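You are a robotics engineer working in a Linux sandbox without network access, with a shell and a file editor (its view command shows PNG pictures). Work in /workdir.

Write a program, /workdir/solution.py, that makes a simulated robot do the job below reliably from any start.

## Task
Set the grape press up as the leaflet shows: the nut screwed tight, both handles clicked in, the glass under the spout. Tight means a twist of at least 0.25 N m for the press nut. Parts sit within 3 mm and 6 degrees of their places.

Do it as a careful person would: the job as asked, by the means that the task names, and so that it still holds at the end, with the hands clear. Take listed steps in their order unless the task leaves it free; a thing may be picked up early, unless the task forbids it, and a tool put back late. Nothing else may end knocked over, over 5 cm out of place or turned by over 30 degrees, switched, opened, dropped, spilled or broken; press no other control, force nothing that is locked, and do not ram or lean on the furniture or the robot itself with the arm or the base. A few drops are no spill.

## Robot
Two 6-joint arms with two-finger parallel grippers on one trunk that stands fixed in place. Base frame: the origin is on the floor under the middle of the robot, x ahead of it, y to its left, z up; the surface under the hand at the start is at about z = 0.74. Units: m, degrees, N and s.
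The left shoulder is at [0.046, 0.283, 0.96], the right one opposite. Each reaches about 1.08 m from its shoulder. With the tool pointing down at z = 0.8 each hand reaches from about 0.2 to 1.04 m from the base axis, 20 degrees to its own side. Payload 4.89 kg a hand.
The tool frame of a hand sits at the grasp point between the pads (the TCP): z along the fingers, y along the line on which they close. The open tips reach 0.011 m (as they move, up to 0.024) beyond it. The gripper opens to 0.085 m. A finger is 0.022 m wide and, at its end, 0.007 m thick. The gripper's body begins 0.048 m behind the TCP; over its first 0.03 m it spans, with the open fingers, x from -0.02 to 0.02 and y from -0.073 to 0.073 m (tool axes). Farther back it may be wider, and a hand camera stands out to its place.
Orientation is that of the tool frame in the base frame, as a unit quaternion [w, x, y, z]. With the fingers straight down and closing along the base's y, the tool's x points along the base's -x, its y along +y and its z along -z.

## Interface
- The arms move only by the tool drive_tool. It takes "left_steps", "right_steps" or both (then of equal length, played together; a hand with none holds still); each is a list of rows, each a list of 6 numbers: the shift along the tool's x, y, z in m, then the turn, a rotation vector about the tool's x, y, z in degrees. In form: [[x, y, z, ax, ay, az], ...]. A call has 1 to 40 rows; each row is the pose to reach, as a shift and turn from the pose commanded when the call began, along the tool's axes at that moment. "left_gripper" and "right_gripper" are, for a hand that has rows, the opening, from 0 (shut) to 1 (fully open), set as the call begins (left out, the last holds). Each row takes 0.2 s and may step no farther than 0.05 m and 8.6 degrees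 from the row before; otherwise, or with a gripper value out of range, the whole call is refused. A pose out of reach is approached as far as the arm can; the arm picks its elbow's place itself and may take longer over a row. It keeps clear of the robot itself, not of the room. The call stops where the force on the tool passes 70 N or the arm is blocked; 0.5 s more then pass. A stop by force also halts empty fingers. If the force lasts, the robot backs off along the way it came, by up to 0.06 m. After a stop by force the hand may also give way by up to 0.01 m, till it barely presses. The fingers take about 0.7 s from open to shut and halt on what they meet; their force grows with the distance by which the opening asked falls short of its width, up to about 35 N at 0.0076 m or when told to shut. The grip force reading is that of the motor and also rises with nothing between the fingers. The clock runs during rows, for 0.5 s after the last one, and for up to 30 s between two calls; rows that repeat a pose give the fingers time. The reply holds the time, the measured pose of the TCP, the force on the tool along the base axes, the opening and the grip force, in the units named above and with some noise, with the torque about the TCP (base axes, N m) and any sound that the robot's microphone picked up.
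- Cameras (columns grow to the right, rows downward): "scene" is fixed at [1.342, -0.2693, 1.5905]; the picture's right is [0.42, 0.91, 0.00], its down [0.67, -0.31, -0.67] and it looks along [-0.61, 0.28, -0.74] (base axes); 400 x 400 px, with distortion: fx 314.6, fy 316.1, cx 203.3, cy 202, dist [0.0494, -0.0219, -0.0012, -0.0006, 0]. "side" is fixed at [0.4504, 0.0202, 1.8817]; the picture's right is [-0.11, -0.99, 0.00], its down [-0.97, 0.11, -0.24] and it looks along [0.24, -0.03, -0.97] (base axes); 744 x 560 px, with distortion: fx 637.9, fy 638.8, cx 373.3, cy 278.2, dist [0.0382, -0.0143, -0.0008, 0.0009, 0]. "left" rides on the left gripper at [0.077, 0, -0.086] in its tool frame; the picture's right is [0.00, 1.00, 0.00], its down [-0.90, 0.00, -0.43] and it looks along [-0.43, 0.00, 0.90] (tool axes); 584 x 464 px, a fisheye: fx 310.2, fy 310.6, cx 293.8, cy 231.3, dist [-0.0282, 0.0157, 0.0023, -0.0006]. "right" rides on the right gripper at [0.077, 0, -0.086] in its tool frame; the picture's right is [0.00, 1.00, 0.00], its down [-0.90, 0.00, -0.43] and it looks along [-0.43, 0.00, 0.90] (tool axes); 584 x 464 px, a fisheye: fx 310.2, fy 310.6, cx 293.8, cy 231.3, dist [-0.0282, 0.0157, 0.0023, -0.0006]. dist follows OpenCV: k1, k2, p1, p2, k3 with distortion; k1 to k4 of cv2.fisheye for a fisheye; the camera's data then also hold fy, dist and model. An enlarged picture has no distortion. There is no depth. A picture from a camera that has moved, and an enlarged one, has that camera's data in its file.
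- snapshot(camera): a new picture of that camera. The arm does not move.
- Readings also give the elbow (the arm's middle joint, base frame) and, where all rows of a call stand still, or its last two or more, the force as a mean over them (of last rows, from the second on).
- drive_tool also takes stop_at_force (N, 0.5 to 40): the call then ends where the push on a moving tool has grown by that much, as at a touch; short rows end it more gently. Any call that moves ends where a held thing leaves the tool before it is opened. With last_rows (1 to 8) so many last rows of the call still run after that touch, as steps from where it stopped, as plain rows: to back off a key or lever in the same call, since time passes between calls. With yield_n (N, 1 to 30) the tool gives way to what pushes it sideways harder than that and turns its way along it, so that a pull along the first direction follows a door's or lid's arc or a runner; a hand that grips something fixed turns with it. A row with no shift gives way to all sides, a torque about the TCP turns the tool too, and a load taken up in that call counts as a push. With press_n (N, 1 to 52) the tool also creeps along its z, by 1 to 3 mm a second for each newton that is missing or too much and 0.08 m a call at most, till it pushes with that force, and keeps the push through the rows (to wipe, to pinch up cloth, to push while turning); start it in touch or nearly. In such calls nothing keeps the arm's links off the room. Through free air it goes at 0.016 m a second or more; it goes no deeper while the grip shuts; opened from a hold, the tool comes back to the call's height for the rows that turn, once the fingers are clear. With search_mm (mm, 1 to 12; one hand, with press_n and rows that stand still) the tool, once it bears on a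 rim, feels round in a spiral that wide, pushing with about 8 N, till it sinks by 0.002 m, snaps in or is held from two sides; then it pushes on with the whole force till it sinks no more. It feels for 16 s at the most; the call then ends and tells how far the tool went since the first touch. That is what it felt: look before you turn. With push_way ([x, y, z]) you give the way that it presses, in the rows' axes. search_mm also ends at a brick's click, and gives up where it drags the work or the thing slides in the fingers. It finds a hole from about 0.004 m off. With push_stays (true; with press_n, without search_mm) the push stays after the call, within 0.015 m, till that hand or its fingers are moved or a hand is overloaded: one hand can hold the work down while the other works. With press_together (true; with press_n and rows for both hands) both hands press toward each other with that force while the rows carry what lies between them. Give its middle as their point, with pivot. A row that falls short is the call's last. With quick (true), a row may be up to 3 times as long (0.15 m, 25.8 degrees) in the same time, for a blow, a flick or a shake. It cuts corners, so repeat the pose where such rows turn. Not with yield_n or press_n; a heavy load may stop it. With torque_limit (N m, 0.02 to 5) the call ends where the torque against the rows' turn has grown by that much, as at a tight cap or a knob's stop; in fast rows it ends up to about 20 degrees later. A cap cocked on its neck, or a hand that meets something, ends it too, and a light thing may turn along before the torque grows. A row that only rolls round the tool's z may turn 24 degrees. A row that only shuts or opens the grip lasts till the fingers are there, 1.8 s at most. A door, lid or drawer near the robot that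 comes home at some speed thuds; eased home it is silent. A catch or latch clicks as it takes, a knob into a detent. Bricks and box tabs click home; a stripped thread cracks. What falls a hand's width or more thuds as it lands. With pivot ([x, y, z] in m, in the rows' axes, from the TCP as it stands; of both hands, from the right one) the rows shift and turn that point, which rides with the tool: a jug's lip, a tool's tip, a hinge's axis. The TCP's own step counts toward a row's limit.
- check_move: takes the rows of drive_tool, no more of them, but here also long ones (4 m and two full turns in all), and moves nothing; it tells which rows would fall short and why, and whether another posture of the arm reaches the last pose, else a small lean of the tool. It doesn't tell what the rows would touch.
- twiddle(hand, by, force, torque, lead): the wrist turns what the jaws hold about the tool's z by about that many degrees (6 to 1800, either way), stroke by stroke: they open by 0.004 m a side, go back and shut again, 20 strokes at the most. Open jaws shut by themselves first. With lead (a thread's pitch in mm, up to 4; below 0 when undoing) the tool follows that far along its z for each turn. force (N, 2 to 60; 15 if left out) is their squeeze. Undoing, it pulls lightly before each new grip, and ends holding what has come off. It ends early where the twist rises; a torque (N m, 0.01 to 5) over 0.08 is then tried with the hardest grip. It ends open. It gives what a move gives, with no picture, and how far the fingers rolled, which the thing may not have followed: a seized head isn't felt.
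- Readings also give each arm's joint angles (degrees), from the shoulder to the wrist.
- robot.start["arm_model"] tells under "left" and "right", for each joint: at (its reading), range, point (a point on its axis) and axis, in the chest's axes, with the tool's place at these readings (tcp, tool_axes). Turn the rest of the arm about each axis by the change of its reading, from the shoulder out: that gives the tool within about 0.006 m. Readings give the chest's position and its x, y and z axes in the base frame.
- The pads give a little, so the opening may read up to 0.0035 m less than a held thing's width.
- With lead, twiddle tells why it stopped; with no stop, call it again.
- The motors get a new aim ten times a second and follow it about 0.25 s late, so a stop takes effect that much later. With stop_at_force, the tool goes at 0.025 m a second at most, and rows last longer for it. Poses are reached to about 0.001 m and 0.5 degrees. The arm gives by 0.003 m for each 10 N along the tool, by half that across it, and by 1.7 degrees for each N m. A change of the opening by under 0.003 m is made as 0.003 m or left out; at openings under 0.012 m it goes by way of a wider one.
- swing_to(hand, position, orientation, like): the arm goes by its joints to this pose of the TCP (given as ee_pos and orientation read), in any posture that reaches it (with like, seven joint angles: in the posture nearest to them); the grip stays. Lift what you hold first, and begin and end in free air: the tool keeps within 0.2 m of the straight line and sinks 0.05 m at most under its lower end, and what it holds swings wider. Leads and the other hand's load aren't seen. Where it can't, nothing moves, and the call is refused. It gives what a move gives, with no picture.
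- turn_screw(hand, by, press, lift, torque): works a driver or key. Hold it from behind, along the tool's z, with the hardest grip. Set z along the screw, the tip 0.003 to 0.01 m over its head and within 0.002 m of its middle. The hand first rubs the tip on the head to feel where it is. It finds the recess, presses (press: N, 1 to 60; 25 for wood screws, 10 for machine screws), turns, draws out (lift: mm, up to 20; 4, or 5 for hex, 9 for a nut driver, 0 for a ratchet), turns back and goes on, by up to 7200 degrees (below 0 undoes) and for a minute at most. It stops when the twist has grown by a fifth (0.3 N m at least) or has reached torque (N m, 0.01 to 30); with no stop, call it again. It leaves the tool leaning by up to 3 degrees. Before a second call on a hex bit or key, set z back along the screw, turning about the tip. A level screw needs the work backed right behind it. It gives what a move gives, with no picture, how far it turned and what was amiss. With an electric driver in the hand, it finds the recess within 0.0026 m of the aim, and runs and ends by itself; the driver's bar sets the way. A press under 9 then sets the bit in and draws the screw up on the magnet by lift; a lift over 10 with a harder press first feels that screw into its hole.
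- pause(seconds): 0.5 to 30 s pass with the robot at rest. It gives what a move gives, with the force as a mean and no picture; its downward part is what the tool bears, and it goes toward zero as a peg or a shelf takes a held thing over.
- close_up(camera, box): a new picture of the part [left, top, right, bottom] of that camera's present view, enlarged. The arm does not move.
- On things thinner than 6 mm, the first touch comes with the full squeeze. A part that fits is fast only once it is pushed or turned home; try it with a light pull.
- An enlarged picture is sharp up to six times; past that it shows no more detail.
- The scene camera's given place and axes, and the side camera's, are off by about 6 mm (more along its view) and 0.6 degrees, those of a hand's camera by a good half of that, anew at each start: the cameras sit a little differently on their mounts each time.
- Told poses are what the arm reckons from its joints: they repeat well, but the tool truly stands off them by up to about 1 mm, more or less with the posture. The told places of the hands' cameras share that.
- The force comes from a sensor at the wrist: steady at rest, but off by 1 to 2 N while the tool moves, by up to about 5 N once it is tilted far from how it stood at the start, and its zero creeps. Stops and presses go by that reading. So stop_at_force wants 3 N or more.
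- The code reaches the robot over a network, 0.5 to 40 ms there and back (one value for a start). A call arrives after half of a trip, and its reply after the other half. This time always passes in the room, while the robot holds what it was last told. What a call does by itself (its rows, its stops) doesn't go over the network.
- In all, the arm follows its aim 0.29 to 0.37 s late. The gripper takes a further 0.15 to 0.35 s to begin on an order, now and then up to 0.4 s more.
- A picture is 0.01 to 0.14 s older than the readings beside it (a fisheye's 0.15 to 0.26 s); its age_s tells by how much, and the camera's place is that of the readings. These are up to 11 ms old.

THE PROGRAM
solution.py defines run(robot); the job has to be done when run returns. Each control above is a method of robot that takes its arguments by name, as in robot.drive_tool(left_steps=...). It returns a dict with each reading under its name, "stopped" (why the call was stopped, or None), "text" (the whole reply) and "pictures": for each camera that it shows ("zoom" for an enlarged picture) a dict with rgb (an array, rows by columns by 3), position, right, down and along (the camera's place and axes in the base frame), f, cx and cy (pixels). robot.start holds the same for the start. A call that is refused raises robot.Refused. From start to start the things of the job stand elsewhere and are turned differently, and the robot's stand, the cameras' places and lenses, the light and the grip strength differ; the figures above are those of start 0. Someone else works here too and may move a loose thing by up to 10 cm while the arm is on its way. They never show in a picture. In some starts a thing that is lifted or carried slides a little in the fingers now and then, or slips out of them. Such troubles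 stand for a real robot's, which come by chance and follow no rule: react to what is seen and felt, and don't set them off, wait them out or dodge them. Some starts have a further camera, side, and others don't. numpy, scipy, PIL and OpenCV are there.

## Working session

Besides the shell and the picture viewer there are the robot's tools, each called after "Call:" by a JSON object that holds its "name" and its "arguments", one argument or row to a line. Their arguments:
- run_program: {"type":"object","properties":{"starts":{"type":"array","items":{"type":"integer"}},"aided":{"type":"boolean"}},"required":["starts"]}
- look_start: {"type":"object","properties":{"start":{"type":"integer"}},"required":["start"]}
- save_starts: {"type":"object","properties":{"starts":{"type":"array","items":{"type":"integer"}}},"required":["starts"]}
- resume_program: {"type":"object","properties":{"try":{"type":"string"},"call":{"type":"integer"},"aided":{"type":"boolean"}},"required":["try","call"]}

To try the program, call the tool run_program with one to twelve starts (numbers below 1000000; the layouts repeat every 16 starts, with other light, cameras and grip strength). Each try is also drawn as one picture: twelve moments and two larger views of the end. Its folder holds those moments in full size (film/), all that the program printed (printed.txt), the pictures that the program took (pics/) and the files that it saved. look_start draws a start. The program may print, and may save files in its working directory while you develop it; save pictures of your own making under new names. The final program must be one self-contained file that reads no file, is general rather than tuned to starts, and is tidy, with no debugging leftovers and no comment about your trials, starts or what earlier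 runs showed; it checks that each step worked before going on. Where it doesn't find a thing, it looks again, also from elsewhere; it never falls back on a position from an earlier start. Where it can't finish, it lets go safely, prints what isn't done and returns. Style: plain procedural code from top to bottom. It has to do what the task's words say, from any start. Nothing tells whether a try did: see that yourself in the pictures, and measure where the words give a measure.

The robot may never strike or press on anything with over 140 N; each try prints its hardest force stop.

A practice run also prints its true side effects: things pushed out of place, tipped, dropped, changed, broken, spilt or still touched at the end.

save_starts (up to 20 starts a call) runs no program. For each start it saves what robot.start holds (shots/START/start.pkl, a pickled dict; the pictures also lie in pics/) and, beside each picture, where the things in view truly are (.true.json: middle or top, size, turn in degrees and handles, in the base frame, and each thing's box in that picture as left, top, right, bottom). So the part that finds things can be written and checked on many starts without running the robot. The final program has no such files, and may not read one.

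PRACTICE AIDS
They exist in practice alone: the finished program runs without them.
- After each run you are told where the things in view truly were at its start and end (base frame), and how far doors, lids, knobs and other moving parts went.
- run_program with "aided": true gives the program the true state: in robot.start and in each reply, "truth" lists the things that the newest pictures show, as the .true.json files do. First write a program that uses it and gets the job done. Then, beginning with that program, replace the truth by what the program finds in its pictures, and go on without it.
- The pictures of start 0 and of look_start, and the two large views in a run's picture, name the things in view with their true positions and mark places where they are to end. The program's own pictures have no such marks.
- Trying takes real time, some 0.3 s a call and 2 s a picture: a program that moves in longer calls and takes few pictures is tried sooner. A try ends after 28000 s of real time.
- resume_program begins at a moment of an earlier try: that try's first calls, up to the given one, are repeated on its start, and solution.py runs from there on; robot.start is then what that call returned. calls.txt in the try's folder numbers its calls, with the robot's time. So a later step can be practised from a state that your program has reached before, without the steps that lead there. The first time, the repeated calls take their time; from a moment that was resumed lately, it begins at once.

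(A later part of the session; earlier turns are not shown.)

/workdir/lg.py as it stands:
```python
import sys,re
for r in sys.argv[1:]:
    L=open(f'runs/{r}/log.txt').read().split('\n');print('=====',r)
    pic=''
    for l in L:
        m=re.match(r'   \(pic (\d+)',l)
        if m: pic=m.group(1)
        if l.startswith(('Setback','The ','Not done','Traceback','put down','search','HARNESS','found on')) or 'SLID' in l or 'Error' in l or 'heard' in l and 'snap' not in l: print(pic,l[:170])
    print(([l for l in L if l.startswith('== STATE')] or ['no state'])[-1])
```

Call:
{"name": "run_program", "arguments": {
  "starts": [112,113,114,115,116,117,118,119,120,121,122,124],
  "aided": true
}}

```text
start 112: the program ran to its end; ended at 1412 s after 628 calls; force stops 0; side effects: none; picture: runs/027_start112/film.png
truly, at the start (base frame, m): grape press middle [0.666, -0.011, 0.853], turned 177.0 degrees; half round board middle [0.611, 0.258, 0.759], turned 96.0 degrees; half round board middle [0.622, -0.211, 0.764], turned -40.0 degrees; notched block middle [0.823, 0.386, 0.761], turned 0.0 degrees; notched block middle [0.761, -0.249, 0.761], turned 66.0 degrees; notched block middle [0.819, 0.333, 0.761], turned -172.0 degrees; notched block middle [0.908, -0.163, 0.761], turned 131.0 degrees; thrust plate middle [0.635, 0.381, 0.761], turned -88.0 degrees; brass grate middle [0.78, -0.352, 0.771], turned -90.0 degrees; tasting glass middle [0.618, -0.375, 0.773], turned -168.0 degrees; press nut middle [0.857, -0.39, 0.764], turned -173.0 degrees; press handle middle [0.919, 0.285, 0.761], turned 116.0 degrees; press handle middle [0.88, 0.233, 0.761], turned 163.0 degrees; dark press parts board middle [0.78, -0.282, 0.752],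 turned -90.0 degrees; pale press parts board middle [0.785, 0.278, 0.754], turned -89.0 degrees
truly, at the end (base frame, m): grape press middle [0.666, -0.011, 0.853], turned 177.0 degrees; half round board middle [0.703, 0.018, 0.884], turned -2.0 degrees; half round board middle [0.699, -0.043, 0.884], turned 177.0 degrees; notched block middle [0.703, 0.014, 0.915], turned 176.0 degrees; notched block middle [0.674, -0.011, 0.902], turned 86.0 degrees; notched block middle [0.699, -0.04, 0.915], turned -4.0 degrees; notched block middle [0.728, -0.014, 0.902], turned -93.0 degrees; thrust plate middle [0.7, -0.013, 0.934], turned -132.0 degrees; brass grate middle [0.609, -0.008, 0.837], turned -3.0 degrees; tasting glass middle [0.567, -0.006, 0.78], turned -152.0 degrees; press nut middle [0.701, -0.013, 0.956], turned 123.0 degrees; press handle middle [0.675, 0.028, 0.979], turned 70.0 degrees; press handle middle [0.727, -0.053, 0.979], turned 115.0 degrees
truly, parts that move: blue gift box front wall turns from 90 (shut) to 0 (open) degrees: 0 at the start, 0 to 0 on the way, 0 at the end; blue gift box left inner wall turns from 90 (shut) to 0 (open) degrees: 0 at the start, 0 to 0 on the way, 0 at the end; blue gift box tuck flap turns from 90 (shut) to 0 (open) degrees: -0 at the start, -0 to -0 on the way, -0 at the end; blue gift box right front ear turns from 90 (shut) to 0 (open) degrees: -0 at the start, -0 to -0 on the way, -0 at the end; blue gift box right inner wall turns from 90 (shut) to 0 (open) degrees: 0 at the start, 0 to 0 on the way, 0 at the end
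open 0

start 113: the program ran to its end; ended at 1258 s after 563 calls; force stops 0; side effects: none; picture: runs/027_start113/film.png
truly, at the start (base frame, m): grape press middle [0.657, -0.058, 0.853], turned -178.0 degrees; half round board middle [0.625, 0.206, 0.766], turned -103.0 degrees; half round board middle [0.544, -0.263, 0.754], turned 128.0 degrees; notched block middle [0.705, 0.177, 0.761], turned -90.0 degrees; notched block middle [0.681, -0.272, 0.761], turned -118.0 degrees; notched block middle [0.809, 0.186, 0.761], turned 38.0 degrees; notched block middle [0.854, -0.267, 0.761], turned -133.0 degrees; thrust plate middle [0.656, 0.339, 0.762], turned 142.0 degrees; brass grate middle [0.737, -0.401, 0.771], turned -96.0 degrees; tasting glass middle [0.652, -0.393, 0.778], turned -96.0 degrees; press nut middle [0.825, -0.417, 0.764], turned 2.0 degrees; press handle middle [0.883, 0.3, 0.756], turned -11.0 degrees; press handle middle [0.796, 0.301, 0.761], turned -136.0 degrees; pale press parts board middle [0.73, 0.232, 0.754], turned -90.0 degrees; dark press parts board middle [0.743, -0.332, 0.752], turned -96.0 degrees
truly, at the end (base frame, m): grape press middle [0.657, -0.059, 0.853], turned -178.0 degrees; half round board middle [0.691, -0.027, 0.884], turned 2.0 degrees; half round board middle [0.693, -0.089, 0.884], turned -179.0 degrees; notched block middle [0.719, -0.057, 0.902], turned -88.0 degrees; notched block middle [0.666, -0.059, 0.902], turned -88.0 degrees; notched block middle [0.692, -0.032, 0.915], turned 2.0 degrees; notched block middle [0.693, -0.085, 0.915], turned -178.0 degrees; thrust plate middle [0.692, -0.058, 0.934], turned 127.0 degrees; brass grate middle [0.601, -0.06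, 0.837], turned 2.0 degrees; tasting glass middle [0.559, -0.061, 0.78], turned -76.0 degrees; press nut middle [0.692, -0.058, 0.956], turned -29.0 degrees; press handle middle [0.65, -0.034, 0.979], turned 161.0 degrees; press handle middle [0.734, -0.081, 0.979], turned 172.0 degrees
open 0

start 114: the program ran to its end; ended at 2133 s after 989 calls; force stops 0; side effects: none; picture: runs/027_start114/film.png
truly, at the start (base frame, m): grape press middle [0.647, 0.052, 0.853], turned -1.0 degrees; half round board middle [0.497, 0.238, 0.76], turned 46.0 degrees; half round board middle [0.561, -0.135, 0.766], turned -168.0 degrees; notched block middle [0.81, 0.28, 0.761], turned 48.0 degrees; notched block middle [0.803, -0.204, 0.761], turned 92.0 degrees; notched block middle [0.795, 0.4, 0.761], turned 136.0 degrees; notched block middle [0.716, -0.213, 0.761], turned 91.0 degrees; thrust plate middle [0.543, 0.393, 0.762], turned 166.0 degrees; brass grate middle [0.662, -0.299, 0.771], turned -93.0 degrees; tasting glass middle [0.526, -0.31, 0.778], turned -156.0 degrees; press nut middle [0.799, -0.327, 0.764], turned 25.0 degrees; press handle middle [0.691, 0.28, 0.761], turned 165.0 degrees; press handle middle [0.745, 0.252, 0.761], turned -169.0 degrees; dark press parts board middle [0.665, -0.229, 0.752], turned -93.0 degrees; pale press parts board middle [0.68, 0.332, 0.754], turned -90.0 degrees
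truly, at the end (base frame, m): grape press middle [0.647, 0.051, 0.853], turned -1.0 degrees; half round board middle [0.612, 0.021, 0.884], turned 179.0 degrees; half round board middle [0.614, 0.082, 0.884], turned -1.0 degrees; notched block middle [0.585, 0.052, 0.902], turned -91.0 degrees; notched block middle [0.613, 0.079, 0.915], turned -1.0 degrees; notched block middle [0.612, 0.025, 0.915], turned 179.0 degrees; notched block middle [0.639, 0.051, 0.902], turned 89.0 degrees; thrust plate middle [0.613, 0.051, 0.934], turned 136.0 degrees; brass grate middle [0.705, 0.05, 0.837], turned -1.0 degrees; tasting glass middle [0.745, 0.05, 0.78], turned 4.0 degrees; press nut middle [0.612, 0.052, 0.956], turned -56.0 degrees; press handle middle [0.585, 0.091, 0.979], turned 144.0 degrees; press handle middle [0.639, 0.012, 0.979], turned 143.0 degrees; pale press parts board middle [0.68, 0.332, 0.754], turned -90.0 degrees
truly, parts that move: blue gift box left outer wall turns from 90 (shut) to 0 (open) degrees: -0 at the start, -0 to -0 on the way, -0 at the end; blue gift box left wall top turns from 90 (shut) to 0 (open) degrees: 0 at the start, 0 to 0 on the way, 0 at the end
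open 0

start 115: the program ran to its end; ended at 1490 s after 666 calls; force stops 0; side effects: none; picture: runs/027_start115/film.png
truly, at the start (base frame, m): grape press middle [0.63, 0.1, 0.853], turned -90.0 degrees; half round board middle [0.491, 0.363, 0.766], turned -19.0 degrees; half round board middle [0.442, -0.081, 0.754], turned 87.0 degrees; notched block middle [0.62, 0.342, 0.761], turned 73.0 degrees; notched block middle [0.587, -0.093, 0.761], turned -166.0 degrees; notched block middle [0.765, 0.329, 0.761], turned 60.0 degrees; notched block middle [0.726, -0.269, 0.761], turned 157.0 degrees; thrust plate middle [0.517, 0.471, 0.762], turned 115.0 degrees; brass grate middle [0.63, -0.252, 0.771], turned -90.0 degrees; tasting glass middle [0.532, -0.308, 0.778], turned -72.0 degrees; press nut middle [0.76, -0.14, 0.764], turned -115.0 degrees; press handle middle [0.687, 0.314, 0.761], turned 109.0 degrees; press handle middle [0.698, 0.391, 0.761], turned -166.0 degrees; pale press parts board middle [0.63, 0.382, 0.754], turned -90.0 degrees; dark press parts board middle [0.63, -0.182, 0.752], turned -90.0 degrees; press leaflet middle [0.915, 0.295, 0.873], turned -91.0 degrees
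truly, at the end (base frame, m): grape press middle [0.63, 0.1, 0.853], turned -90.0 degrees; half round board middle [0.659, 0.135, 0.884], turned -90.0 degrees; half round board middle [0.6, 0.134, 0.884], turned 90.0 degrees; notched block middle [0.603, 0.135, 0.915], turned -90.0 degrees; notched block middle [0.629, 0.108, 0.902], turned 179.0 degrees; notched block middle [0.63, 0.161, 0.902], turned -1.0 degrees; notched block middle [0.657, 0.134, 0.915], turned -90.0 degrees; thrust plate middle [0.629, 0.135, 0.934], turned 86.0 degrees; brass grate middle [0.63, 0.042, 0.837], turned -90.0 degrees; tasting glass middle [0.63, 0.002, 0.78], turned 15.0 degrees; press nut middle [0.63, 0.135, 0.956], turned -148.0 degrees; press handle middle [0.589, 0.109, 0.979], turned 158.0 degrees; press handle middle [0.671, 0.16, 0.979], turned 144.0 degrees; pale press parts board middle [0.63, 0.382, 0.754], turned -90.0 degrees
truly, parts that move: blue gift box back wall turns from 90 (shut) to 0 (open) degrees: -0 at the start, -0 to -0 on the way, -0 at the end; blue gift box left back ear turns from 90 (shut) to 0 (open) degrees: 0 at the start, 0 to 0 on the way, 0 at the end; blue gift box left outer wall turns from 90 (shut) to 0 (open) degrees: -0 at the start, -0 to -0 on the way, -0 at the end; blue gift box lid turns from 90 (shut) to 0 (open) degrees: -0 at the start, -0 to -0 on the way, -0 at the end; blue gift box left lid wing turns from 90 (shut) to 0 (open) degrees: 0 at the start, 0 to 0 on the way, 0 at the end
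open 0

start 116: the program ran to its end; ended at 1090 s after 464 calls; force stops 0; side effects: none; picture: runs/027_start116/film.png
truly, at the start (base frame, m): grape press middle [0.78, 0.0, 0.853], turned -90.0 degrees; half round board middle [0.637, 0.224, 0.766], turned -114.0 degrees; half round board middle [0.659, -0.242, 0.766], turned 30.0 degrees; notched block middle [0.845, 0.402, 0.761], turned 47.0 degrees; notched block middle [0.753, -0.235, 0.761], turned -89.0 degrees; notched block middle [0.852, 0.231, 0.761], turned 59.0 degrees; notched block middle [0.834, -0.208, 0.761], turned 151.0 degrees; thrust plate middle [0.592, 0.373, 0.757], turned 98.0 degrees; brass grate middle [0.78, -0.36, 0.771], turned -89.0 degrees; tasting glass middle [0.617, -0.407, 0.773], turned -28.0 degrees; press nut middle [0.934, -0.353, 0.762], turned 141.0 degrees; press handle middle [0.798, 0.317, 0.761], turned 111.0 degrees; press handle middle [0.783, 0.264, 0.761], turned 172.0 degrees; dark press parts board middle [0.779, -0.29, 0.752], turned -89.0 degrees; pale press parts board middle [0.768, 0.296, 0.754], turned -91.0 degrees
truly, at the end (base frame, m): grape press middle [0.78, 0.0, 0.853], turned -90.0 degrees; half round board middle [0.637, 0.224, 0.766], turned -114.0 degrees; half round board middle [0.659, -0.242, 0.766], turned 30.0 degrees; notched block middle [0.845, 0.402, 0.761], turned 47.0 degrees; notched block middle [0.753, -0.235, 0.761], turned -89.0 degrees; notched block middle [0.852, 0.231, 0.761], turned 59.0 degrees; notched block middle [0.834, -0.208, 0.761], turned 151.0 degrees; thrust plate middle [0.592, 0.373, 0.757], turned 98.0 degrees; brass grate middle [0.78, -0.056, 0.837], turned 90.0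 degrees; tasting glass middle [0.617, -0.407, 0.773], turned -28.0 degrees; press nut middle [0.934, -0.352, 0.762], turned 141.0 degrees; press handle middle [0.798, 0.317, 0.761], turned 111.0 degrees; press handle middle [0.783, 0.264, 0.761], turned 172.0 degrees
open 11

start 117: the program ran to its end; ended at 1262 s after 557 calls; force stops 0; side effects: none; picture: runs/027_start117/film.png
truly, at the start (base frame, m): grape press middle [0.764, -0.055, 0.853], turned -90.0 degrees; half round board middle [0.574, 0.122, 0.762], turned -77.0 degrees; half round board middle [0.571, -0.224, 0.764], turned 2.0 degrees; notched block middle [0.86, 0.341, 0.761], turned -89.0 degrees; notched block middle [0.773, -0.337, 0.761], turned 179.0 degrees; notched block middle [0.867, 0.18, 0.761], turned 72.0 degrees; notched block middle [0.737, -0.253, 0.761], turned -90.0 degrees; thrust plate middle [0.594, 0.37, 0.76], turned -134.0 degrees; brass grate middle [0.73, -0.402, 0.771], turned -90.0 degrees; tasting glass middle [0.653, -0.436, 0.778], turned 101.0 degrees; press nut middle [0.848, -0.283, 0.764], turned -7.0 degrees; press handle middle [0.671, 0.241, 0.761], turned -168.0 degrees; press handle middle [0.674, 0.127, 0.761], turned 85.0 degrees; pale press parts board middle [0.739, 0.239, 0.754], turned -93.0 degrees; press leaflet middle [1.022, 0.123, 0.873], turned -91.0 degrees
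truly, at the end (base frame, m): grape press middle [0.764, -0.055, 0.853], turned -90.0 degrees; half round board middle [0.794, -0.02, 0.884], turned -90.0 degrees; half round board middle [0.734, -0.02, 0.884], turned 90.0 degrees; notched block middle [0.737, -0.02, 0.915], turned 90.0 degrees; notched block middle [0.791, -0.021, 0.915], turned -90.0 degrees; notched block middle [0.764, -0.048, 0.902], turned 0.0 degrees; notched block middle [0.764, 0.007, 0.902], turned 180.0 degrees; thrust plate middle [0.764, -0.02, 0.934], turned -173.0 degrees; brass grate middle [0.764, -0.112, 0.837], turned 90.0 degrees; tasting glass middle [0.764, -0.154, 0.78], turned -146.0 degrees; press nut middle [0.764, -0.02, 0.956], turned 40.0 degrees; press handle middle [0.727, -0.051, 0.979], turned 150.0 degrees; press handle middle [0.801, 0.011, 0.979], turned 152.0 degrees
truly, parts that move: blue gift box front wall turns from 90 (shut) to 0 (open) degrees: 0 at the start, 0 to 0 on the way, 0 at the end; blue gift box right front ear turns from 90 (shut) to 0 (open) degrees: -0 at the start, -0 to -0 on the way, -0 at the end
open 0

start 118: the program ran to its end; ended at 1304 s after 604 calls; force stops 0; side effects: none; picture: runs/027_start118/film.png
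truly, at the start (base frame, m): grape press middle [0.73, 0.1, 0.853], turned -90.0 degrees; half round board middle [0.621, 0.336, 0.766], turned -91.0 degrees; half round board middle [0.607, -0.129, 0.766], turned -147.0 degrees; notched block middle [0.816, 0.47, 0.761], turned 145.0 degrees; notched block middle [0.707, -0.18, 0.761], turned 75.0 degrees; notched block middle [0.885, 0.295, 0.749], turned -101.0 degrees; notched block middle [0.854, -0.109, 0.761], turned 131.0 degrees; thrust plate middle [0.619, 0.469, 0.762], turned -115.0 degrees; brass grate middle [0.737, -0.262, 0.771], turned -90.0 degrees; tasting glass middle [0.603, -0.26, 0.778], turned 37.0 degrees; press nut middle [0.9, -0.243, 0.758], turned -68.0 degrees; press handle middle [0.795, 0.37, 0.761], turned 89.0 degrees; press handle middle [0.822, 0.318, 0.761], turned 76.0 degrees; dark press parts board middle [0.737, -0.192, 0.752], turned -90.0 degrees; pale press parts board middle [0.721, 0.392, 0.754], turned -91.0 degrees
truly, at the end (base frame, m): grape press middle [0.73, 0.1, 0.853], turned -90.0 degrees; half round board middle [0.761, 0.135, 0.884], turned -90.0 degrees; half round board middle [0.7, 0.135, 0.884], turned 90.0 degrees; notched block middle [0.704, 0.137, 0.915], turned 89.0 degrees; notched block middle [0.757, 0.135, 0.915], turned 89.0 degrees; notched block middle [0.731, 0.109, 0.902], turned 0.0 degrees; notched block middle [0.731, 0.163, 0.902], turned 179.0 degrees; thrust plate middle [0.729, 0.135, 0.934], turned -144.0 degrees; brass grate middle [0.731, 0.043, 0.837], turned -90.0 degrees; tasting glass middle [0.73, 0.002, 0.78], turned 123.0 degrees; press nut middle [0.73, 0.135, 0.956], turned 33.0 degrees; press handle middle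 [0.771, 0.161, 0.979], turned 145.0 degrees; press handle middle [0.69, 0.109, 0.979], turned 70.0 degrees; pale press parts board middle [0.721, 0.392, 0.754], turned -91.0 degrees
truly, parts that move: blue gift box left back ear turns from 90 (shut) to 0 (open) degrees: 0 at the start, 0 to 0 on the way, 0 at the end; blue gift box left lid wing turns from 90 (shut) to 0 (open) degrees: 0 at the start, 0 to 0 on the way, 0 at the end
open 0

start 119: the program ran to its end; ended at 1520 s after 691 calls; force stops 0; side effects: none; picture: runs/027_start119/film.png
truly, at the start (base frame, m): grape press middle [0.687, -0.034, 0.853], turned -177.0 degrees; half round board middle [0.638, 0.2, 0.766], turned -149.0 degrees; half round board middle [0.634, -0.311, 0.766], turned 123.0 degrees; notched block middle [0.749, 0.215, 0.761], turned 84.0 degrees; notched block middle [0.885, -0.454, 0.761], turned -117.0 degrees; notched block middle [0.864, 0.097, 0.76], turned -86.0 degrees; notched block middle [0.879, -0.244, 0.761], turned 96.0 degrees; thrust plate middle [0.631, 0.337, 0.761], turned 141.0 degrees; brass grate middle [0.749, -0.412, 0.771], turned -87.0 degrees; tasting glass middle [0.638, -0.459, 0.778], turned -22.0 degrees; press nut middle [0.758, -0.243, 0.764], turned -94.0 degrees; press handle middle [0.885, 0.234, 0.761], turned 77.0 degrees; press handle middle [0.909, 0.168, 0.761], turned 155.0 degrees; pale press parts board middle [0.78, 0.232, 0.754], turned -90.0 degrees; dark press parts board middle [0.745, -0.342, 0.752], turned -87.0 degrees
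truly, at the end (base frame, m): grape press middle [0.687, -0.034, 0.853], turned -177.0 degrees; half round board middle [0.72, -0.002, 0.884], turned 3.0 degrees; half round board middle [0.724, -0.063, 0.884], turned -177.0 degrees; notched block middle [0.749, -0.031, 0.902], turned -86.0 degrees; notched block middle [0.721, -0.006, 0.915], turned -176.0 degrees; notched block middle [0.695, -0.034, 0.902], turned -87.0 degrees; notched block middle [0.724, -0.06, 0.915], turned -177.0 degrees; thrust plate middle [0.722, -0.033, 0.934], turned 127.0 degrees; brass grate middle [0.631, -0.038, 0.837], turned 3.0 degrees; tasting glass middle [0.588, -0.04, 0.78], turned 7.0 degrees; press nut middle [0.722, -0.032, 0.956], turned 152.0 degrees; press handle middle [0.764, -0.055, 0.979], turned -157.0 degrees; press handle middle [0.68, -0.01, 0.979], turned 142.0 degrees
truly, parts that move: blue gift box left outer wall turns from 90 (shut) to 0 (open) degrees: -0 at the start, -0 to -0 on the way, -0 at the end; blue gift box left inner wall turns from 90 (shut) to 0 (open) degrees: 0 at the start, 0 to 0 on the way, 0 at the end; blue gift box right inner wall turns from 90 (shut) to 0 (open) degrees: 0 at the start, 0 to 0 on the way, 0 at the end
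open 0

start 120: the program ran to its end; ended at 1514 s after 678 calls; force stops 0; side effects: none; picture: runs/027_start120/film.png
truly, at the start (base frame, m): grape press middle [0.671, 0.059, 0.853], turned -9.0 degrees; half round board middle [0.623, 0.266, 0.766], turned -179.0 degrees; half round board middle [0.579, -0.144, 0.766], turned -91.0 degrees; notched block middle [0.842, 0.227, 0.761], turned 178.0 degrees; notched block middle [0.695, -0.174, 0.761], turned -85.0 degrees; notched block middle [0.76, 0.277, 0.761], turned -90.0 degrees; notched block middle [0.754, -0.154, 0.761], turned -112.0 degrees; thrust plate middle [0.659, 0.393, 0.762], turned -111.0 degrees; brass grate middle [0.73, -0.296, 0.771], turned -85.0 degrees; tasting glass middle [0.553, -0.304, 0.766], turned -153.0 degrees; press nut middle [0.888, -0.236, 0.758], turned -116.0 degrees; press handle middle [0.82, 0.431, 0.761], turned -146.0 degrees; press handle middle [0.72, 0.265, 0.761], turned 142.0 degrees; pale press parts board middle [0.73, 0.332, 0.754], turned -90.0 degrees; dark press parts board middle [0.725, -0.226, 0.752], turned -85.0 degrees
truly, at the end (base frame, m): grape press middle [0.671, 0.059, 0.853], turned -9.0 degrees; half round board middle [0.632, 0.035, 0.884], turned 171.0 degrees; half round board middle [0.641, 0.096, 0.884], turned -9.0 degrees; notched block middle [0.632, 0.039, 0.915], turned 172.0 degrees; notched block middle [0.61, 0.07, 0.902], turned 81.0 degrees; notched block middle [0.663, 0.062, 0.902], turned -99.0 degrees; notched block middle [0.641, 0.092, 0.915], turned 171.0 degrees; thrust plate middle [0.636, 0.066, 0.934], turned -153.0 degrees; brass grate middle [0.728, 0.05, 0.837], turned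 171.0 degrees; tasting glass middle [0.767, 0.044, 0.78], turned -1.0 degrees; press nut middle [0.636, 0.065, 0.956], turned 138.0 degrees; press handle middle [0.672, 0.033, 0.979], turned -155.0 degrees; press handle middle [0.601, 0.097, 0.979], turned 40.0 degrees
truly, parts that move: blue gift box left back ear turns from 90 (shut) to 0 (open) degrees: 0 at the start, 0 to 0 on the way, 0 at the end; blue gift box left lid wing turns from 90 (shut) to 0 (open) degrees: 0 at the start, 0 to 0 on the way, 0 at the end
open 0

start 121: the program ran to its end; ended at 1335 s after 616 calls; force stops 0; side effects: none; picture: runs/027_start121/film.png
truly, at the start (base frame, m): grape press middle [0.68, -0.05, 0.853], turned -90.0 degrees; half round board middle [0.559, 0.188, 0.766], turned -91.0 degrees; half round board middle [0.511, -0.31, 0.763], turned -174.0 degrees; notched block middle [0.634, 0.19, 0.761], turned -91.0 degrees; notched block middle [0.651, -0.314, 0.761], turned 121.0 degrees; notched block middle [0.777, 0.315, 0.761], turned -172.0 degrees; notched block middle [0.731, -0.251, 0.761], turned -100.0 degrees; thrust plate middle [0.538, 0.341, 0.762], turned 82.0 degrees; brass grate middle [0.679, -0.408, 0.771], turned -88.0 degrees; tasting glass middle [0.51, -0.454, 0.766], turned 52.0 degrees; press nut middle [0.811, -0.426, 0.764], turned -176.0 degrees; press handle middle [0.727, 0.159, 0.761], turned 122.0 degrees; press handle middle [0.681, 0.248, 0.761], turned -173.0 degrees; dark press parts board middle [0.677, -0.338, 0.752], turned -88.0 degrees; pale press parts board middle [0.66, 0.244, 0.754], turned -91.0 degrees
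truly, at the end (base frame, m): grape press middle [0.68, -0.05, 0.853], turned -90.0 degrees; half round board middle [0.71, -0.015, 0.884], turned -90.0 degrees; half round board middle [0.649, -0.015, 0.884], turned 90.0 degrees; notched block middle [0.679, -0.042, 0.902], turned 0.0 degrees; notched block middle [0.707, -0.015, 0.915], turned -89.0 degrees; notched block middle [0.652, -0.014, 0.915], turned 90.0 degrees; notched block middle [0.68, 0.012, 0.902], turned 180.0 degrees; thrust plate middle [0.68, -0.015, 0.934], turned 33.0 degrees; brass grate middle [0.68, -0.107, 0.837], turned 90.0 degrees; tasting glass middle [0.68, -0.149, 0.78], turned 166.0 degrees; press nut middle [0.68, -0.015, 0.956], turned -115.0 degrees; press handle middle [0.7, 0.028, 0.979], turned 163.0 degrees; press handle middle [0.659, -0.058, 0.979], turned 147.0 degrees; dark press parts board middle [0.677, -0.338, 0.752], turned -88.0 degrees
truly, parts that move: blue gift box left inner wall turns from 90 (shut) to 0 (open) degrees: 0 at the start, 0 to 0 on the way, 0 at the end; blue gift box left front ear turns from 90 (shut) to 0 (open) degrees: -0 at the start, -0 to -0 on the way, -0 at the end
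open 0

start 122: the program ran to its end; ended at 1387 s after 625 calls; force stops 0; side effects: none; picture: runs/027_start122/film.png
truly, at the start (base frame, m): grape press middle [0.692, -0.07, 0.853], turned -176.0 degrees; half round board middle [0.563, 0.148, 0.763], turned 4.0 degrees; half round board middle [0.614, -0.3, 0.766], turned -3.0 degrees; notched block middle [0.762, 0.343, 0.761], turned 173.0 degrees; notched block middle [0.746, -0.258, 0.761], turned -73.0 degrees; notched block middle [0.752, 0.226, 0.761], turned 95.0 degrees; notched block middle [0.843, -0.264, 0.761], turned 163.0 degrees; thrust plate middle [0.586, 0.31, 0.762], turned -163.0 degrees; brass grate middle [0.745, -0.406, 0.771], turned -90.0 degrees; tasting glass middle [0.603, -0.412, 0.778], turned 179.0 degrees; press nut middle [0.879, -0.408, 0.764], turned -10.0 degrees; press handle middle [0.796, 0.178, 0.761], turned 116.0 degrees; press handle middle [0.907, 0.236, 0.749], turned 28.0 degrees; pale press parts board middle [0.726, 0.233, 0.754], turned -90.0 degrees; dark press parts board middle [0.746, -0.336, 0.752], turned -90.0 degrees
truly, at the end (base frame, m): grape press middle [0.691, -0.07, 0.853], turned -176.0 degrees; half round board middle [0.729, -0.099, 0.884], turned -176.0 degrees; half round board middle [0.724, -0.037, 0.884], turned 4.0 degrees; notched block middle [0.725, -0.041, 0.915], turned 4.0 degrees; notched block middle [0.7, -0.069, 0.902], turned -86.0 degrees; notched block middle [0.728, -0.095, 0.915], turned -176.0 degrees; notched block middle [0.754, -0.066, 0.902], turned -86.0 degrees; thrust plate middle [0.726, -0.069, 0.934], turned 162.0 degrees; brass grate middle [0.635, -0.074, 0.837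], turned 4.0 degrees; tasting glass middle [0.593, -0.077, 0.78], turned -161.0 degrees; press nut middle [0.726, -0.068, 0.956], turned -23.0 degrees; press handle middle [0.77, -0.087, 0.979], turned 118.0 degrees; press handle middle [0.682, -0.049, 0.979], turned -121.0 degrees
open 0

start 124: the program ran to its end; ended at 1610 s after 688 calls; force stops 0; side effects: none; picture: runs/027_start124/film.png
truly, at the start (base frame, m): grape press middle [0.738, -0.121, 0.853], turned 0.0 degrees; half round board middle [0.556, 0.106, 0.762], turned -172.0 degrees; half round board middle [0.522, -0.38, 0.76], turned 175.0 degrees; notched block middle [0.681, 0.123, 0.761], turned 35.0 degrees; notched block middle [0.73, -0.349, 0.761], turned 44.0 degrees; notched block middle [0.77, 0.167, 0.761], turned 98.0 degrees; notched block middle [0.83, -0.332, 0.761], turned 39.0 degrees; thrust plate middle [0.659, 0.273, 0.762], turned -28.0 degrees; brass grate middle [0.711, -0.44, 0.771], turned -88.0 degrees; tasting glass middle [0.626, -0.474, 0.778], turned -132.0 degrees; press nut middle [0.752, -0.512, 0.758], turned -176.0 degrees; press handle middle [0.852, 0.116, 0.761], turned 162.0 degrees; press handle middle [0.795, 0.302, 0.761], turned -179.0 degrees; dark press parts board middle [0.708, -0.37, 0.752], turned -88.0 degrees; pale press parts board middle [0.73, 0.174, 0.754], turned -91.0 degrees
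truly, at the end (base frame, m): grape press middle [0.738, -0.121, 0.853], turned 0.0 degrees; half round board middle [0.703, -0.151, 0.884], turned 180.0 degrees; half round board middle [0.704, -0.09, 0.884], turned 0.0 degrees; notched block middle [0.676, -0.12, 0.902], turned -90.0 degrees; notched block middle [0.73, -0.12, 0.902], turned -90.0 degrees; notched block middle [0.703, -0.147, 0.915], turned -179.0 degrees; notched block middle [0.702, -0.094, 0.915], turned 1.0 degrees; thrust plate middle [0.702, -0.12, 0.934], turned -64.0 degrees; brass grate middle [0.795, -0.121, 0.837], turned -180.0 degrees; tasting glass middle [0.626, -0.474, 0.778], turned -132.0 degrees; press nut middle [0.703, -0.121, 0.956], turned 153.0 degrees; press handle middle [0.746, -0.143, 0.979], turned 114.0 degrees; press handle middle [0.661, -0.099, 0.979], turned 160.0 degrees; dark press parts board middle [0.708, -0.37, 0.752], turned -88.0 degrees
truly, parts that move: blue gift box left inner wall turns from 90 (shut) to 0 (open) degrees: 0 at the start, 0 to 0 on the way, 0 at the end
open 1
```

```bash
cd /workdir && python lg.py $(ls runs | grep '^027') | cut -c1-150 | uniq -f1 -c | cut -c5-
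```

```text
  1 ===== 027_start112
  1 56    [139 drive_tool: stopped in row 12 (left hand): the held thing left the tool | ['heard: thud']]
  1 56 Setback: the half round board has slipped out of the fingers
  1 150 Setback: the handle has moved
  1 == STATE open0 call 600 t 1362.2 real 1623 cpu 268
  1 ===== 027_start113
  1 145 put down handle [646.7 196.6 761.3] yaw -61.2 tilt 90.1
  1 == STATE open0 call 543 t 1222.7 real 1185 cpu 132
  1 ===== 027_start114
  1 146 The notched block isn't in its place.
  1 146 Setback: a part has to be set again
  1 156 put down thrust plate [596.1 366.6 752. ] yaw -169.8 tilt 0.1
  1 159 put down notched block [595.6 261.9 762.2] yaw -179.9 tilt 0.2
  1 162 put down notched block [723.5 366.2 762.4] yaw -135.2 tilt 0.2
  1 196 Setback: the thrust plate has slipped out of the fingers
  1 214 The notched block isn't in its place.
  1 214 Setback: a part has to be set again
  1 224 put down thrust plate [596.1 367.  752.4] yaw 10.1 tilt 0.3
  1 227 put down notched block [595.5 261.7 761.9] yaw 179.9 tilt 0.1
  1 230 put down notched block [723.4 366.7 762. ] yaw -134.9 tilt 0.2
  1 253 Setback: the notched block has moved
  1 == STATE open0 call 960 t 2076.3 real 1902 cpu 245
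  1 ===== 027_start115
  1 91 Setback: the notched block has moved
  1 193 put down handle [545.9 382.8 761.6] yaw 159.3 tilt 90.1
  1 == STATE open0 call 645 t 1449.2 real 1582 cpu 229
  1 ===== 027_start116
  1 70 The grate isn't in its place.
  1 70 Setback: a part has to be set again
  1 80 put down grate [ 695.  -307.5  754.7] yaw -18.0 tilt 90.0
  1 98 The grate isn't in its place.
  1 98 Setback: a part has to be set again
  1 108 put down grate [ 695.  -308.   754.7] yaw -4.9 tilt 90.0
  8 130 Setback: there is no way to hold the half round board
  2 186 Not done: the half round board isn't in its place.
  4 186 Not done: the notched block isn't in its place.
  1 186 Not done: the thrust plate isn't in its place.
  1 186 Not done: the nut isn't in its place.
  2 186 Not done: the handle isn't in its place.
  1 186 Not done: the glass isn't in its place.
  1 == STATE setback10 call 463 t 1088.6 real 1246 cpu 245
  1 ===== 027_start117
  1 129 put down handle [780.9 167.7 761.2] yaw -27.4 tilt 90.1
  1 == STATE open0 call 537 t 1226.0 real 1181 cpu 132
  1 ===== 027_start118
  1 == STATE open0 call 584 t 1271.1 real 1296 cpu 135
  1 ===== 027_start119
  1 95 Setback: the notched block has moved
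  1 140 put down handle [696.3 196.1 761. ] yaw -54.7 tilt 90.1
  1 157 put down handle [695.4 196.6 760.9] yaw -89.2 tilt 90.0
  1 169 Setback: the handle doesn't go in
  1 171 put down handle [696.2 196.1 763.6] yaw 39.4 tilt 90.3
  1 == STATE open0 call 671 t 1486.5 real 1448 cpu 168
  1 ===== 027_start120
  1 46 Setback: the half round board has slipped out of the fingers
  2 104 Setback: the notched block has slipped out of the fingers
  1 139    [346 drive_tool: stopped in row 7 (left hand): the held thing left the tool | ['heard: thud']]
  1 139 Setback: the thrust plate has slipped out of the fingers
  1 158 in hand [0.6 0.1 0.2 0.0 -1.1 0.1] 0.46  [1.3 0.1 3.3 0.0 0.5 0.1] 0.76 SLID
  1 170 put down handle [644.1 296.8 761.9] yaw -178.9 tilt 90.4
  1 == STATE open0 call 658 t 1483.1 real 1761 cpu 325
  1 ===== 027_start121
  1 37 in hand [-0.0 0.0 0.0 0.1 -0.5 0.1] 0.27 [-1.5 -0.0 6.2 0.1 -3.4 0.1] 0.64 SLID
  1 100 in hand [-0.1 -0.1 0.2 -0.0 -0.2 0.1] 0.49  [-0.9 -0.1 1.7 -0.0 0.1 0.1] 0.85 SLID
  1 110    [304 drive_tool: stopped in row 11 (left hand): the held thing left the tool | ['heard: thud']]
  2 110 Setback: the thrust plate has slipped out of the fingers
  1 == STATE open0 call 596 t 1301.9 real 1309 cpu 139
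  1 ===== 027_start122
  1 == STATE open0 call 605 t 1353.0 real 1303 cpu 152
  1 ===== 027_start124
  8 171 Setback: there is no way to hold the glass
  1 227 Not done: the glass isn't in its place.
  1 == STATE setback8 call 687 t 1608.9 real 1486 cpu 226
```

```bash
cd /workdir && grep -v "^   (pic.*) $" runs/027_start116/log.txt | cut -c1-170 | head -150 | grep -v "^in hand\|^found\|^calib" | head -120
```

```text
refound leaflet [688.2 207.  742.3] yaw 0.2 tilt 0.5
== STATE bearings call 125 t 229.4 real 489 cpu 78
refit grate [ 779.1 -359.8  751.4] yaw 90.3 tilt 0.9 0.61 [0.49 0.62]
holds right 22 9
hold -0.16 0.4 0.012 0.0 [[0.985, -0.0, -0.174, 0.003], [0.0, -1.0, 0.0, 0.0], [-0.174, -0.0, -0.985, 0.05]]
before taking [0.4 -0.0 1.3 0.1 -0.3 -0.3] 0.48
grip 0.018 0.1 30.2 [-0.1 -0.6 -0.3]
   (pic 60 call 136 t=270) TRUE held off (tool axes) [ 0.1 -0.4  0.6] tilt 0 (thought 0)
   (pic 61 call 139 t=277) TRUE held off (tool axes) [0.4 0.3 0. ] tilt 0 (thought 0)
   (pic 62 call 140 t=277) TRUE held off (tool axes) [0.3 0.3 0.1] tilt 0 (thought 0)
press [0.0 0.6 0.0 0.1 0.0 -0.0] [0.74]
   (pic 63 call 143 t=285) TRUE held off (tool axes) [ 1.2 -0.   3.8] tilt 0 (thought 0)
   (pic 64 call 144 t=285) TRUE held off (tool axes) [ 0.6 -0.   3.7] tilt 0 (thought 0)
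press [0.0 -0.5 0.3 -0.0 -0.0 -0.0] [0.69]
touch 3.3 [0.4 0.2 0.8]
press [-0.1 0.1 -0.2 -0.0 0.0 -0.0] [0.7  0.64]
refit grate [780.1 -55.8 818.1] yaw -89.4 tilt 5.6 0.61 [0.59 0.64]
SITS grate [ 0.8 -0.  -0.4] 5.4
press [0.1 -0.0 -0.2 -0.0 -0.1 0.1] [0.6  0.61 0.67 0.63]
refit grate [780.4 -55.1 818.1] yaw -89.5 tilt 7.1 0.48 [0.44 0.47 0.47 0.55]
SITS grate [ 0.6  0.2 -0.3] 6.9
The grate isn't in its place.
Setback: a part has to be set again
== STATE setback1 call 160 t 307.6 real 537 cpu 81
press [-0.0 -0.1 0.1 -0.0 -0.0 0.0] [0.67 0.73 0.68]
hold -7.45 3.8 0.012 0.0 [[0.707, -0.0, -0.707, 0.024], [0.0, -1.0, 0.0, 0.0], [-0.707, -0.0, -0.707, 0.041]]
before taking [0.1 0.5 0.3 0.4 0.6 0.2] 0.71
grip 0.018 -2.5 31.3 [0.1 0.  2.9]
   (pic 79 call 180 t=346) TRUE held off (tool axes) [1.1 0.1 0.2] tilt 5 (thought 7)
   (pic 80 call 183 t=353) TRUE held off (tool axes) [ 0.1  0.  -0.2] tilt 92 (thought 90)
put down grate [ 695.  -307.5  754.7] yaw -18.0 tilt 90.0
== STATE open12 call 196 t 375.0 real 661 cpu 105
refit grate [ 695.4 -307.3  752.2] yaw 111.4 tilt 84.3 0.67 [0.59 0.72]
holds right 11 9
hold -3.82 3.8 0.012 0.0 [[0.707, -0.0, -0.707, 0.024], [0.0, -1.0, 0.0, 0.0], [-0.707, -0.0, -0.707, 0.041]]
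before taking [-0.6 -0.3 -1.3 2.3 1.8 1.7] 0.67
grip 0.018 -2.5 31.1 [ 0.3 -0.4  2.8]
   (pic 88 call 206 t=406) TRUE held off (tool axes) [-0.9 -0.3  1.7] tilt 84 (thought 90)
   (pic 89 call 209 t=413) TRUE held off (tool axes) [-1.  -0.6  1.4] tilt 7 (thought 0)
   (pic 90 call 210 t=413) TRUE held off (tool axes) [-0.8 -0.6  1.4] tilt 7 (thought 0)
press [0.0 -0.3 0.1 -0.0 -0.0 -0.0] [0.68]
   (pic 91 call 213 t=420) TRUE held off (tool axes) [-0.6  0.3  1.7] tilt 7 (thought 0)
   (pic 92 call 214 t=420) TRUE held off (tool axes) [-0.5  0.3  1.6] tilt 7 (thought 0)
press [0.0 0.0 -0.0 -0.0 0.0 0.0] [0.63]
touch 17.7 [-0.3  0.4  1.4]
touch 17.9 [0.3 0.3 1.5]
touch 17.8 [0.3 0.7 2.2]
touch 17.7 [0.1 0.1 1.6]
touch 17.8 [0.4 0.4 2.1]
touch 2.7 [0.6 1.1 1.6]
press [-0.0 0.4 -0.3 -0.0 -0.0 -0.1] [0.68 0.64]
refit grate [780.8 -55.3 818.4] yaw -88.4 tilt 6.8 0.53 [0.48 0.56]
SITS grate [0.7 0.6 0. ] 6.9
press [0.0 -0.0 -0.1 0.0 -0.0 0.0] [0.63 0.69 0.68 0.67]
refit grate [780.7 -55.4 817.8] yaw -89.2 tilt 6.3 0.52 [0.49 0.51 0.54 0.54]
SITS grate [ 0.6  0.7 -0.4] 6.2
The grate isn't in its place.
Setback: a part has to be set again
== STATE setback2 call 240 t 459.9 real 722 cpu 107
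press [-0.0 -0.1 0.2 0.0 0.0 0.1] [0.67 0.72 0.68]
hold -7.03 3.8 0.012 0.0 [[0.707, -0.0, -0.707, 0.024], [0.0, -1.0, 0.0, 0.0], [-0.707, -0.0, -0.707, 0.041]]
before taking [0.2 0.8 0.5 0.6 0.4 0.1] 0.77
grip 0.018 -2.4 30.2 [-0.8 -0.3  4.1]
   (pic 107 call 260 t=498) TRUE held off (tool axes) [ 0.1  0.3 -0.2] tilt 5 (thought 7)
   (pic 108 call 263 t=505) TRUE held off (tool axes) [ 0.2  0.4 -0.6] tilt 92 (thought 90)
put down grate [ 695.  -308.   754.7] yaw -4.9 tilt 90.0
== STATE open12x call 276 t 526.2 real 827 cpu 128
refit grate [ 695.8 -307.2  752. ] yaw 112.1 tilt 84.4 0.64 [0.55 0.71]
holds right 11 9
hold -3.85 3.8 0.012 0.0 [[0.707, -0.0, -0.707, 0.024], [0.0, -1.0, 0.0, 0.0], [-0.707, -0.0, -0.707, 0.041]]
before taking [-0.7 -0.3 -1.7 2.4 1.3 2.1] 0.72
grip 0.018 -2.4 31.0 [-0.3  0.3  2.1]
   (pic 116 call 286 t=556) TRUE held off (tool axes) [-0.2  0.   0.9] tilt 88 (thought 90)
   (pic 117 call 289 t=562) TRUE held off (tool axes) [-0.5 -0.2  0. ] tilt 2 (thought 0)
   (pic 118 call 290 t=562) TRUE held off (tool axes) [-0.3 -0.1  0. ] tilt 2 (thought 1)
press [0.1 -0.3 -0.1 -0.0 0.0 -0.0] [0.67]
   (pic 119 call 293 t=570) TRUE held off (tool axes) [-0.   0.3  0.1] tilt 1 (thought 0)
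   (pic 120 call 294 t=570) TRUE held off (tool axes) [ 0.1  0.3 -0. ] tilt 1 (thought 1)
press [-0.3 -0.1 0.2 0.0 0.0 0.1] [0.62]
touch -0.0 [-0.1  0.4  2.6]
press [0.2 0.4 -0.4 -0.0 -0.0 -0.1] [0.68 0.63]
refit grate [779.6 -55.8 817.5] yaw -87.8 tilt 0.1 0.57 [0.52 0.61]
SITS grate [-1.1 -0.3 -0.5] 2.1
== STATE open11 call 302 t 585.1 real 868 cpu 130
refit half round board [609.2 237.  752.6] yaw -113.9 tilt 1.2 0.67 [0.65 0.67]
holds left 138 0
holds right 80 0
refit half round board [ 673.8 -267.9  752.9] yaw 30.2 tilt 1.5 0.65 [0.62 0.68]
holds right 140 0
holds left 80 0
refit half round board [609.3 237.3 753.1] yaw -114.0 tilt 1.2 0.67 [0.64 0.69]
holds left 138 0
holds right 80 0
refit half round board [ 673.8 -268.2  752.9] yaw 30.3 tilt 1.6 0.67 [0.67 0.68]
holds right 140 0
holds left 80 0
Setback: there is no way to hold the half round board
== STATE setback3 call 323 t 651.4 real 924 cpu 145
refit half round board [609.2 237.  752.7] yaw -114.0 tilt 1.2 0.66 [0.64 0.68]
holds left 138 0
holds right 80 0
refit half round board [ 673.9 -268.2  753. ] yaw 30.2 tilt 1.6 0.67 [0.65 0.68]
holds right 140 0
holds left 80 0
refit half round board [609.  237.2 752.7] yaw -114.0 tilt 1.1 0.67 [0.65 0.68]
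holds left 138 0
holds right 80 0
refit half round board [ 673.8 -268.2  753.3] yaw 30.3 tilt 1.6 0.65 [0.65 0.65]
holds right 140 0
holds left 80 0
Setback: there is no way to hold the half round board
== STATE setback4 call 343 t 713.9 real 965 cpu 160
refit half round board [609.1 237.2 753.2] yaw -113.9 tilt 1.4 0.64 [0.6  0.68]
holds left 139 0
holds right 80 0
refit half round board [ 674.  -268.1  752.9] yaw 30.3 tilt 1.6 0.67 [0.67 0.68]
holds right 140 0
holds left 80 0
refit half round board [609.2 236.9 752.6] yaw -114.0 tilt 1.2 0.66 [0.64 0.66]
```

```bash
cd /workdir && awk '/pic 162 /,/pic 172 /' runs/027_start124/log.txt | grep -v "^   (pic.*) $" | cut -c1-190;  grep -A3 "refit glass" runs/02[4-7]_start{108,124}/log.txt runs/020_start28/log.txt| cut -c1-200 | head -20; awk '/pic 128 /,/pic 147 /' runs/027_start114/log.txt | grep -v "^   (pic.*) $" | cut -c1-190
```

```text
press [0.8 -0.0 -0.8 -0.1 0.0 0.2] [0.69 0.67]
refit handle [661.3 -99.3 979.6] yaw 148.2 tilt 0.3 0.71 [0.67 0.75]
refit handle [ 746.6 -142.5  979.6] yaw 123.3 tilt 0.2 0.7 [0.67 0.72]
SITS handle [-0.1  0.2 -0.3] 0.3
SITS handle [ 0.2 -0.2 -0.2] 0.3
== STATE open1 call 527 t 1175.7 real 1174 cpu 120
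refit glass [ 626.5 -475.1  751.3] yaw 1.0 tilt 0.4 0.54 [0.5  0.54]
holds right 191 0
holds left 1 0
refit glass [ 627.1 -473.9  751.3] yaw 4.0 tilt 0.2 0.53 [0.5  0.53]
holds right 193 0
holds left 3 0
refit glass [ 626.4 -474.7  751.9] yaw 11.3 tilt 0.2 0.53 [0.51 0.54]
holds right 187 0
holds left 2 0
refit glass [ 626.4 -474.6  751.9] yaw 9.8 tilt 0.1 0.52 [0.51 0.53]
holds right 189 0
holds left 2 0
Setback: there is no way to hold the glass
== STATE setback1 call 547 t 1229.1 real 1216 cpu 134
runs/027_start124/log.txt:refit glass [ 626.5 -475.1  751.3] yaw 1.0 tilt 0.4 0.54 [0.5  0.54]
runs/027_start124/log.txt-holds right 191 0
runs/027_start124/log.txt-holds left 1 0
runs/027_start124/log.txt-   (pic 166 call 534 t=1192) 
--
runs/027_start124/log.txt:refit glass [ 627.1 -473.9  751.3] yaw 4.0 tilt 0.2 0.53 [0.5  0.53]
runs/027_start124/log.txt-holds right 193 0
runs/027_start124/log.txt-holds left 3 0
runs/027_start124/log.txt-   (pic 168 call 539 t=1205) 
--
runs/027_start124/log.txt:refit glass [ 626.4 -474.7  751.9] yaw 11.3 tilt 0.2 0.53 [0.51 0.54]
runs/027_start124/log.txt-holds right 187 0
runs/027_start124/log.txt-holds left 2 0
runs/027_start124/log.txt-   (pic 170 call 544 t=1219) 
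--
runs/027_start124/log.txt:refit glass [ 626.4 -474.6  751.9] yaw 9.8 tilt 0.1 0.52 [0.51 0.53]
runs/027_start124/log.txt-holds right 189 0
runs/027_start124/log.txt-holds left 2 0
runs/027_start124/log.txt-Setback: there is no way to hold the glass
--
   (pic 128 call 301 t=630) TRUE held off (tool axes) [0.4 0.2 0.4] tilt 2 (thought 1)
press [-0.1 1.3 -0.3 0.0 -0.0 0.2] [0.75]
   (pic 129 call 303 t=634) TRUE held off (tool axes) [ 0.9 -0.7  0.3] tilt 2 (thought 0)
in hand [0.0 -0.0 0.1 0.1 -0.1 -0.0] 0.9 
   (pic 130 call 304 t=634) TRUE held off (tool axes) [ 0.9 -0.7  0.2] tilt 2 (thought 0)
press [-0.0 0.2 0.1 0.0 0.0 0.1] [0.75]
touch 0.8 [ 0.  -0.4  1.5]
press [-0.3 -0.0 -0.3 0.0 0.1 -0.1] [0.69 0.69]
refit notched block [611.4  25.7 915.1] yaw 178.8 tilt 0.5 0.92 [0.86 0.95]
refit notched block [612.9  79.8 915. ] yaw 179.4 tilt 0.6 0.78 [0.72 0.81]
refit notched block [585.4  53.5 902.2] yaw 88.9 tilt 0.1 0.83 [0.77 0.87]
refit notched block [638.7  51.6 902.3] yaw -90.7 tilt 0.2 0.81 [0.77 0.85]
refit half round board [612.5  52.2 869.7] yaw 178.5 tilt 1.0 0.76 [0.71 0.79]
refit half round board [613.   52.9 869.9] yaw -1.4 tilt 0.7 0.66 [0.44 0.6 ]
SITS half round board [1.1 0.1 0.1] 0.9
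SITS half round board [ 0.1 -0.1  0.1] 1.2
SITS notched block [-0.5 -0.6  0.2] 0.2
SITS notched block [0.1 0.4 0.1] 0.2
SITS notched block [0.2 0.2 0.7] 0.6
SITS notched block [-0.4  0.1  0.8] 0.7
== STATE open5 call 312 t 647.8 real 838 cpu 113
refit thrust plate [543.2 393.1 752.9] yaw 1.4 tilt 0.4 0.64 [0.59 0.68]
holds left 100 102
hold 0.51 0.0 0.012 0.0 [[1.0, -0.0, 0.0, 0.0], [-0.0, -1.0, 0.0, 0.0], [0.0, -0.0, -1.0, 0.033]]
before taking [0.2 0.2 -0.4 0.1 0.1 1.9] 0.73
grip 0.0304 0.1 25.7 [0.6 1.1 0.1]
   (pic 136 call 322 t=670) TRUE held off (tool axes) [ 0.6 -0.2  0.7] tilt 0 (thought 0)
in hand [-0.4 -0.0 0.3 -0.0 -0.2 -0.2] 0.71 
   (pic 137 call 324 t=675) TRUE held off (tool axes) [ 0.8 -0.3  0.1] tilt 0 (thought 0)
in hand [-0.1 0.0 0.2 -0.0 -0.2 -0.0] 0.69 
   (pic 138 call 325 t=675) TRUE held off (tool axes) [ 0.8 -0.3 -0.1] tilt 0 (thought 0)
press [-0.2 -0.1 0.1 -0.0 0.1 0.0] [0.75]
   (pic 139 call 327 t=677) TRUE held off (tool axes) [ 0.5 -0.9 -0.3] tilt 0 (thought 0)
in hand [-0.1 0.0 0.1 -0.0 -0.1 -0.1] 0.71 
   (pic 140 call 328 t=677) TRUE held off (tool axes) [ 0.6 -0.9 -0.4] tilt 0 (thought 0)
press [0.2 -0.0 -0.1 -0.0 0.0 0.0] [0.74]
touch 0.3 [ 0.6 -0.5 -1.9]
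press [-0.1 -0.2 0.2 -0.0 -0.0 -0.0] [0.68 0.66]
refit thrust plate [612.1  52.  924.2] yaw 157.9 tilt 0.1 0.68 [0.63 0.74]
refit notched block [611.3  25.6 915.3] yaw 178.7 tilt 0.4 0.8 [0.77 0.79]
refit notched block [612.7  79.  915.3] yaw 179.3 tilt 4.2 0.8 [0.8  0.81]
refit notched block [585.3  53.2 902.1] yaw 89.0 tilt 1.0 0.72 [0.62 0.75]
refit notched block [636.9  51.6 904.3] yaw -90.0 tilt 11.3 0.54 [0.49 0.62]
refit half round board [612.5  51.9 869.6] yaw 178.3 tilt 0.7 0.65 [0.58 0.64]
refit half round board [613.4  52.8 870. ] yaw -1.0 tilt 1.6 0.7 [0.69 0.72]
SITS half round board [ 0.9  0.2 -0.1] 1.7
SITS half round board [ 0.  -0.5 -0.6] 1.1
SITS notched block [-2.3 -0.5  1.9] 11.3
SITS notched block [ 0.1  0.3 -0.3] 0.9
SITS notched block [ 0.1 -0.6  0.8] 4.1
SITS notched block [-0.5 -0.   0.7] 0.5
SITS thrust plate [-0.1 -0.6  0.2] 0.2
press [-0.1 0.3 0.0 0.1 0.0 -0.0] [0.66 0.66 0.64 0.65]
refit thrust plate [612.   52.  924.2] yaw 153.8 tilt 0.0 0.64 [0.54 0.64 0.64 0.66]
refit notched block [611.2  25.6 915.2] yaw 178.7 tilt 0.1 0.76 [0.71 0.73 0.73 0.75]
refit notched block [612.6  79.6 915.1] yaw 179.4 tilt 0.0 0.78 [0.69 0.8  0.8  0.81]
refit notched block [585.1  53.3 902.2] yaw 88.8 tilt 1.0 0.72 [0.64 0.69 0.7  0.75]
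refit notched block [636.7  51.5 903.3] yaw -89.8 tilt 10.6 0.51 [0.39 0.49 0.53 0.66]
refit half round board [612.5  52.  870. ] yaw 178.4 tilt 1.0 0.69 [0.3  0.56 0.7  0.75]
refit half round board [612.6  53.1 870.1] yaw -1.3 tilt 1.6 0.65 [0.47 0.48 0.61 0.7 ]
SITS half round board [0.9 0.2 0.6] 1.6
SITS half round board [ 0.  -0.3  0.1] 1.2
SITS notched block [-2.3 -0.7  0.9] 10.6
SITS notched block [-0.   0.3 -0.3] 1.0
SITS notched block [ 0.1 -0.   0.6] 0.2
SITS notched block [-0.5  0.   0.6] 0.4
SITS thrust plate [-0.1 -0.6  0.3] 0.1
The notched block isn't in its place.
Setback: a part has to be set again
== STATE setback1 call 345 t 713.6 real 892 cpu 118
```

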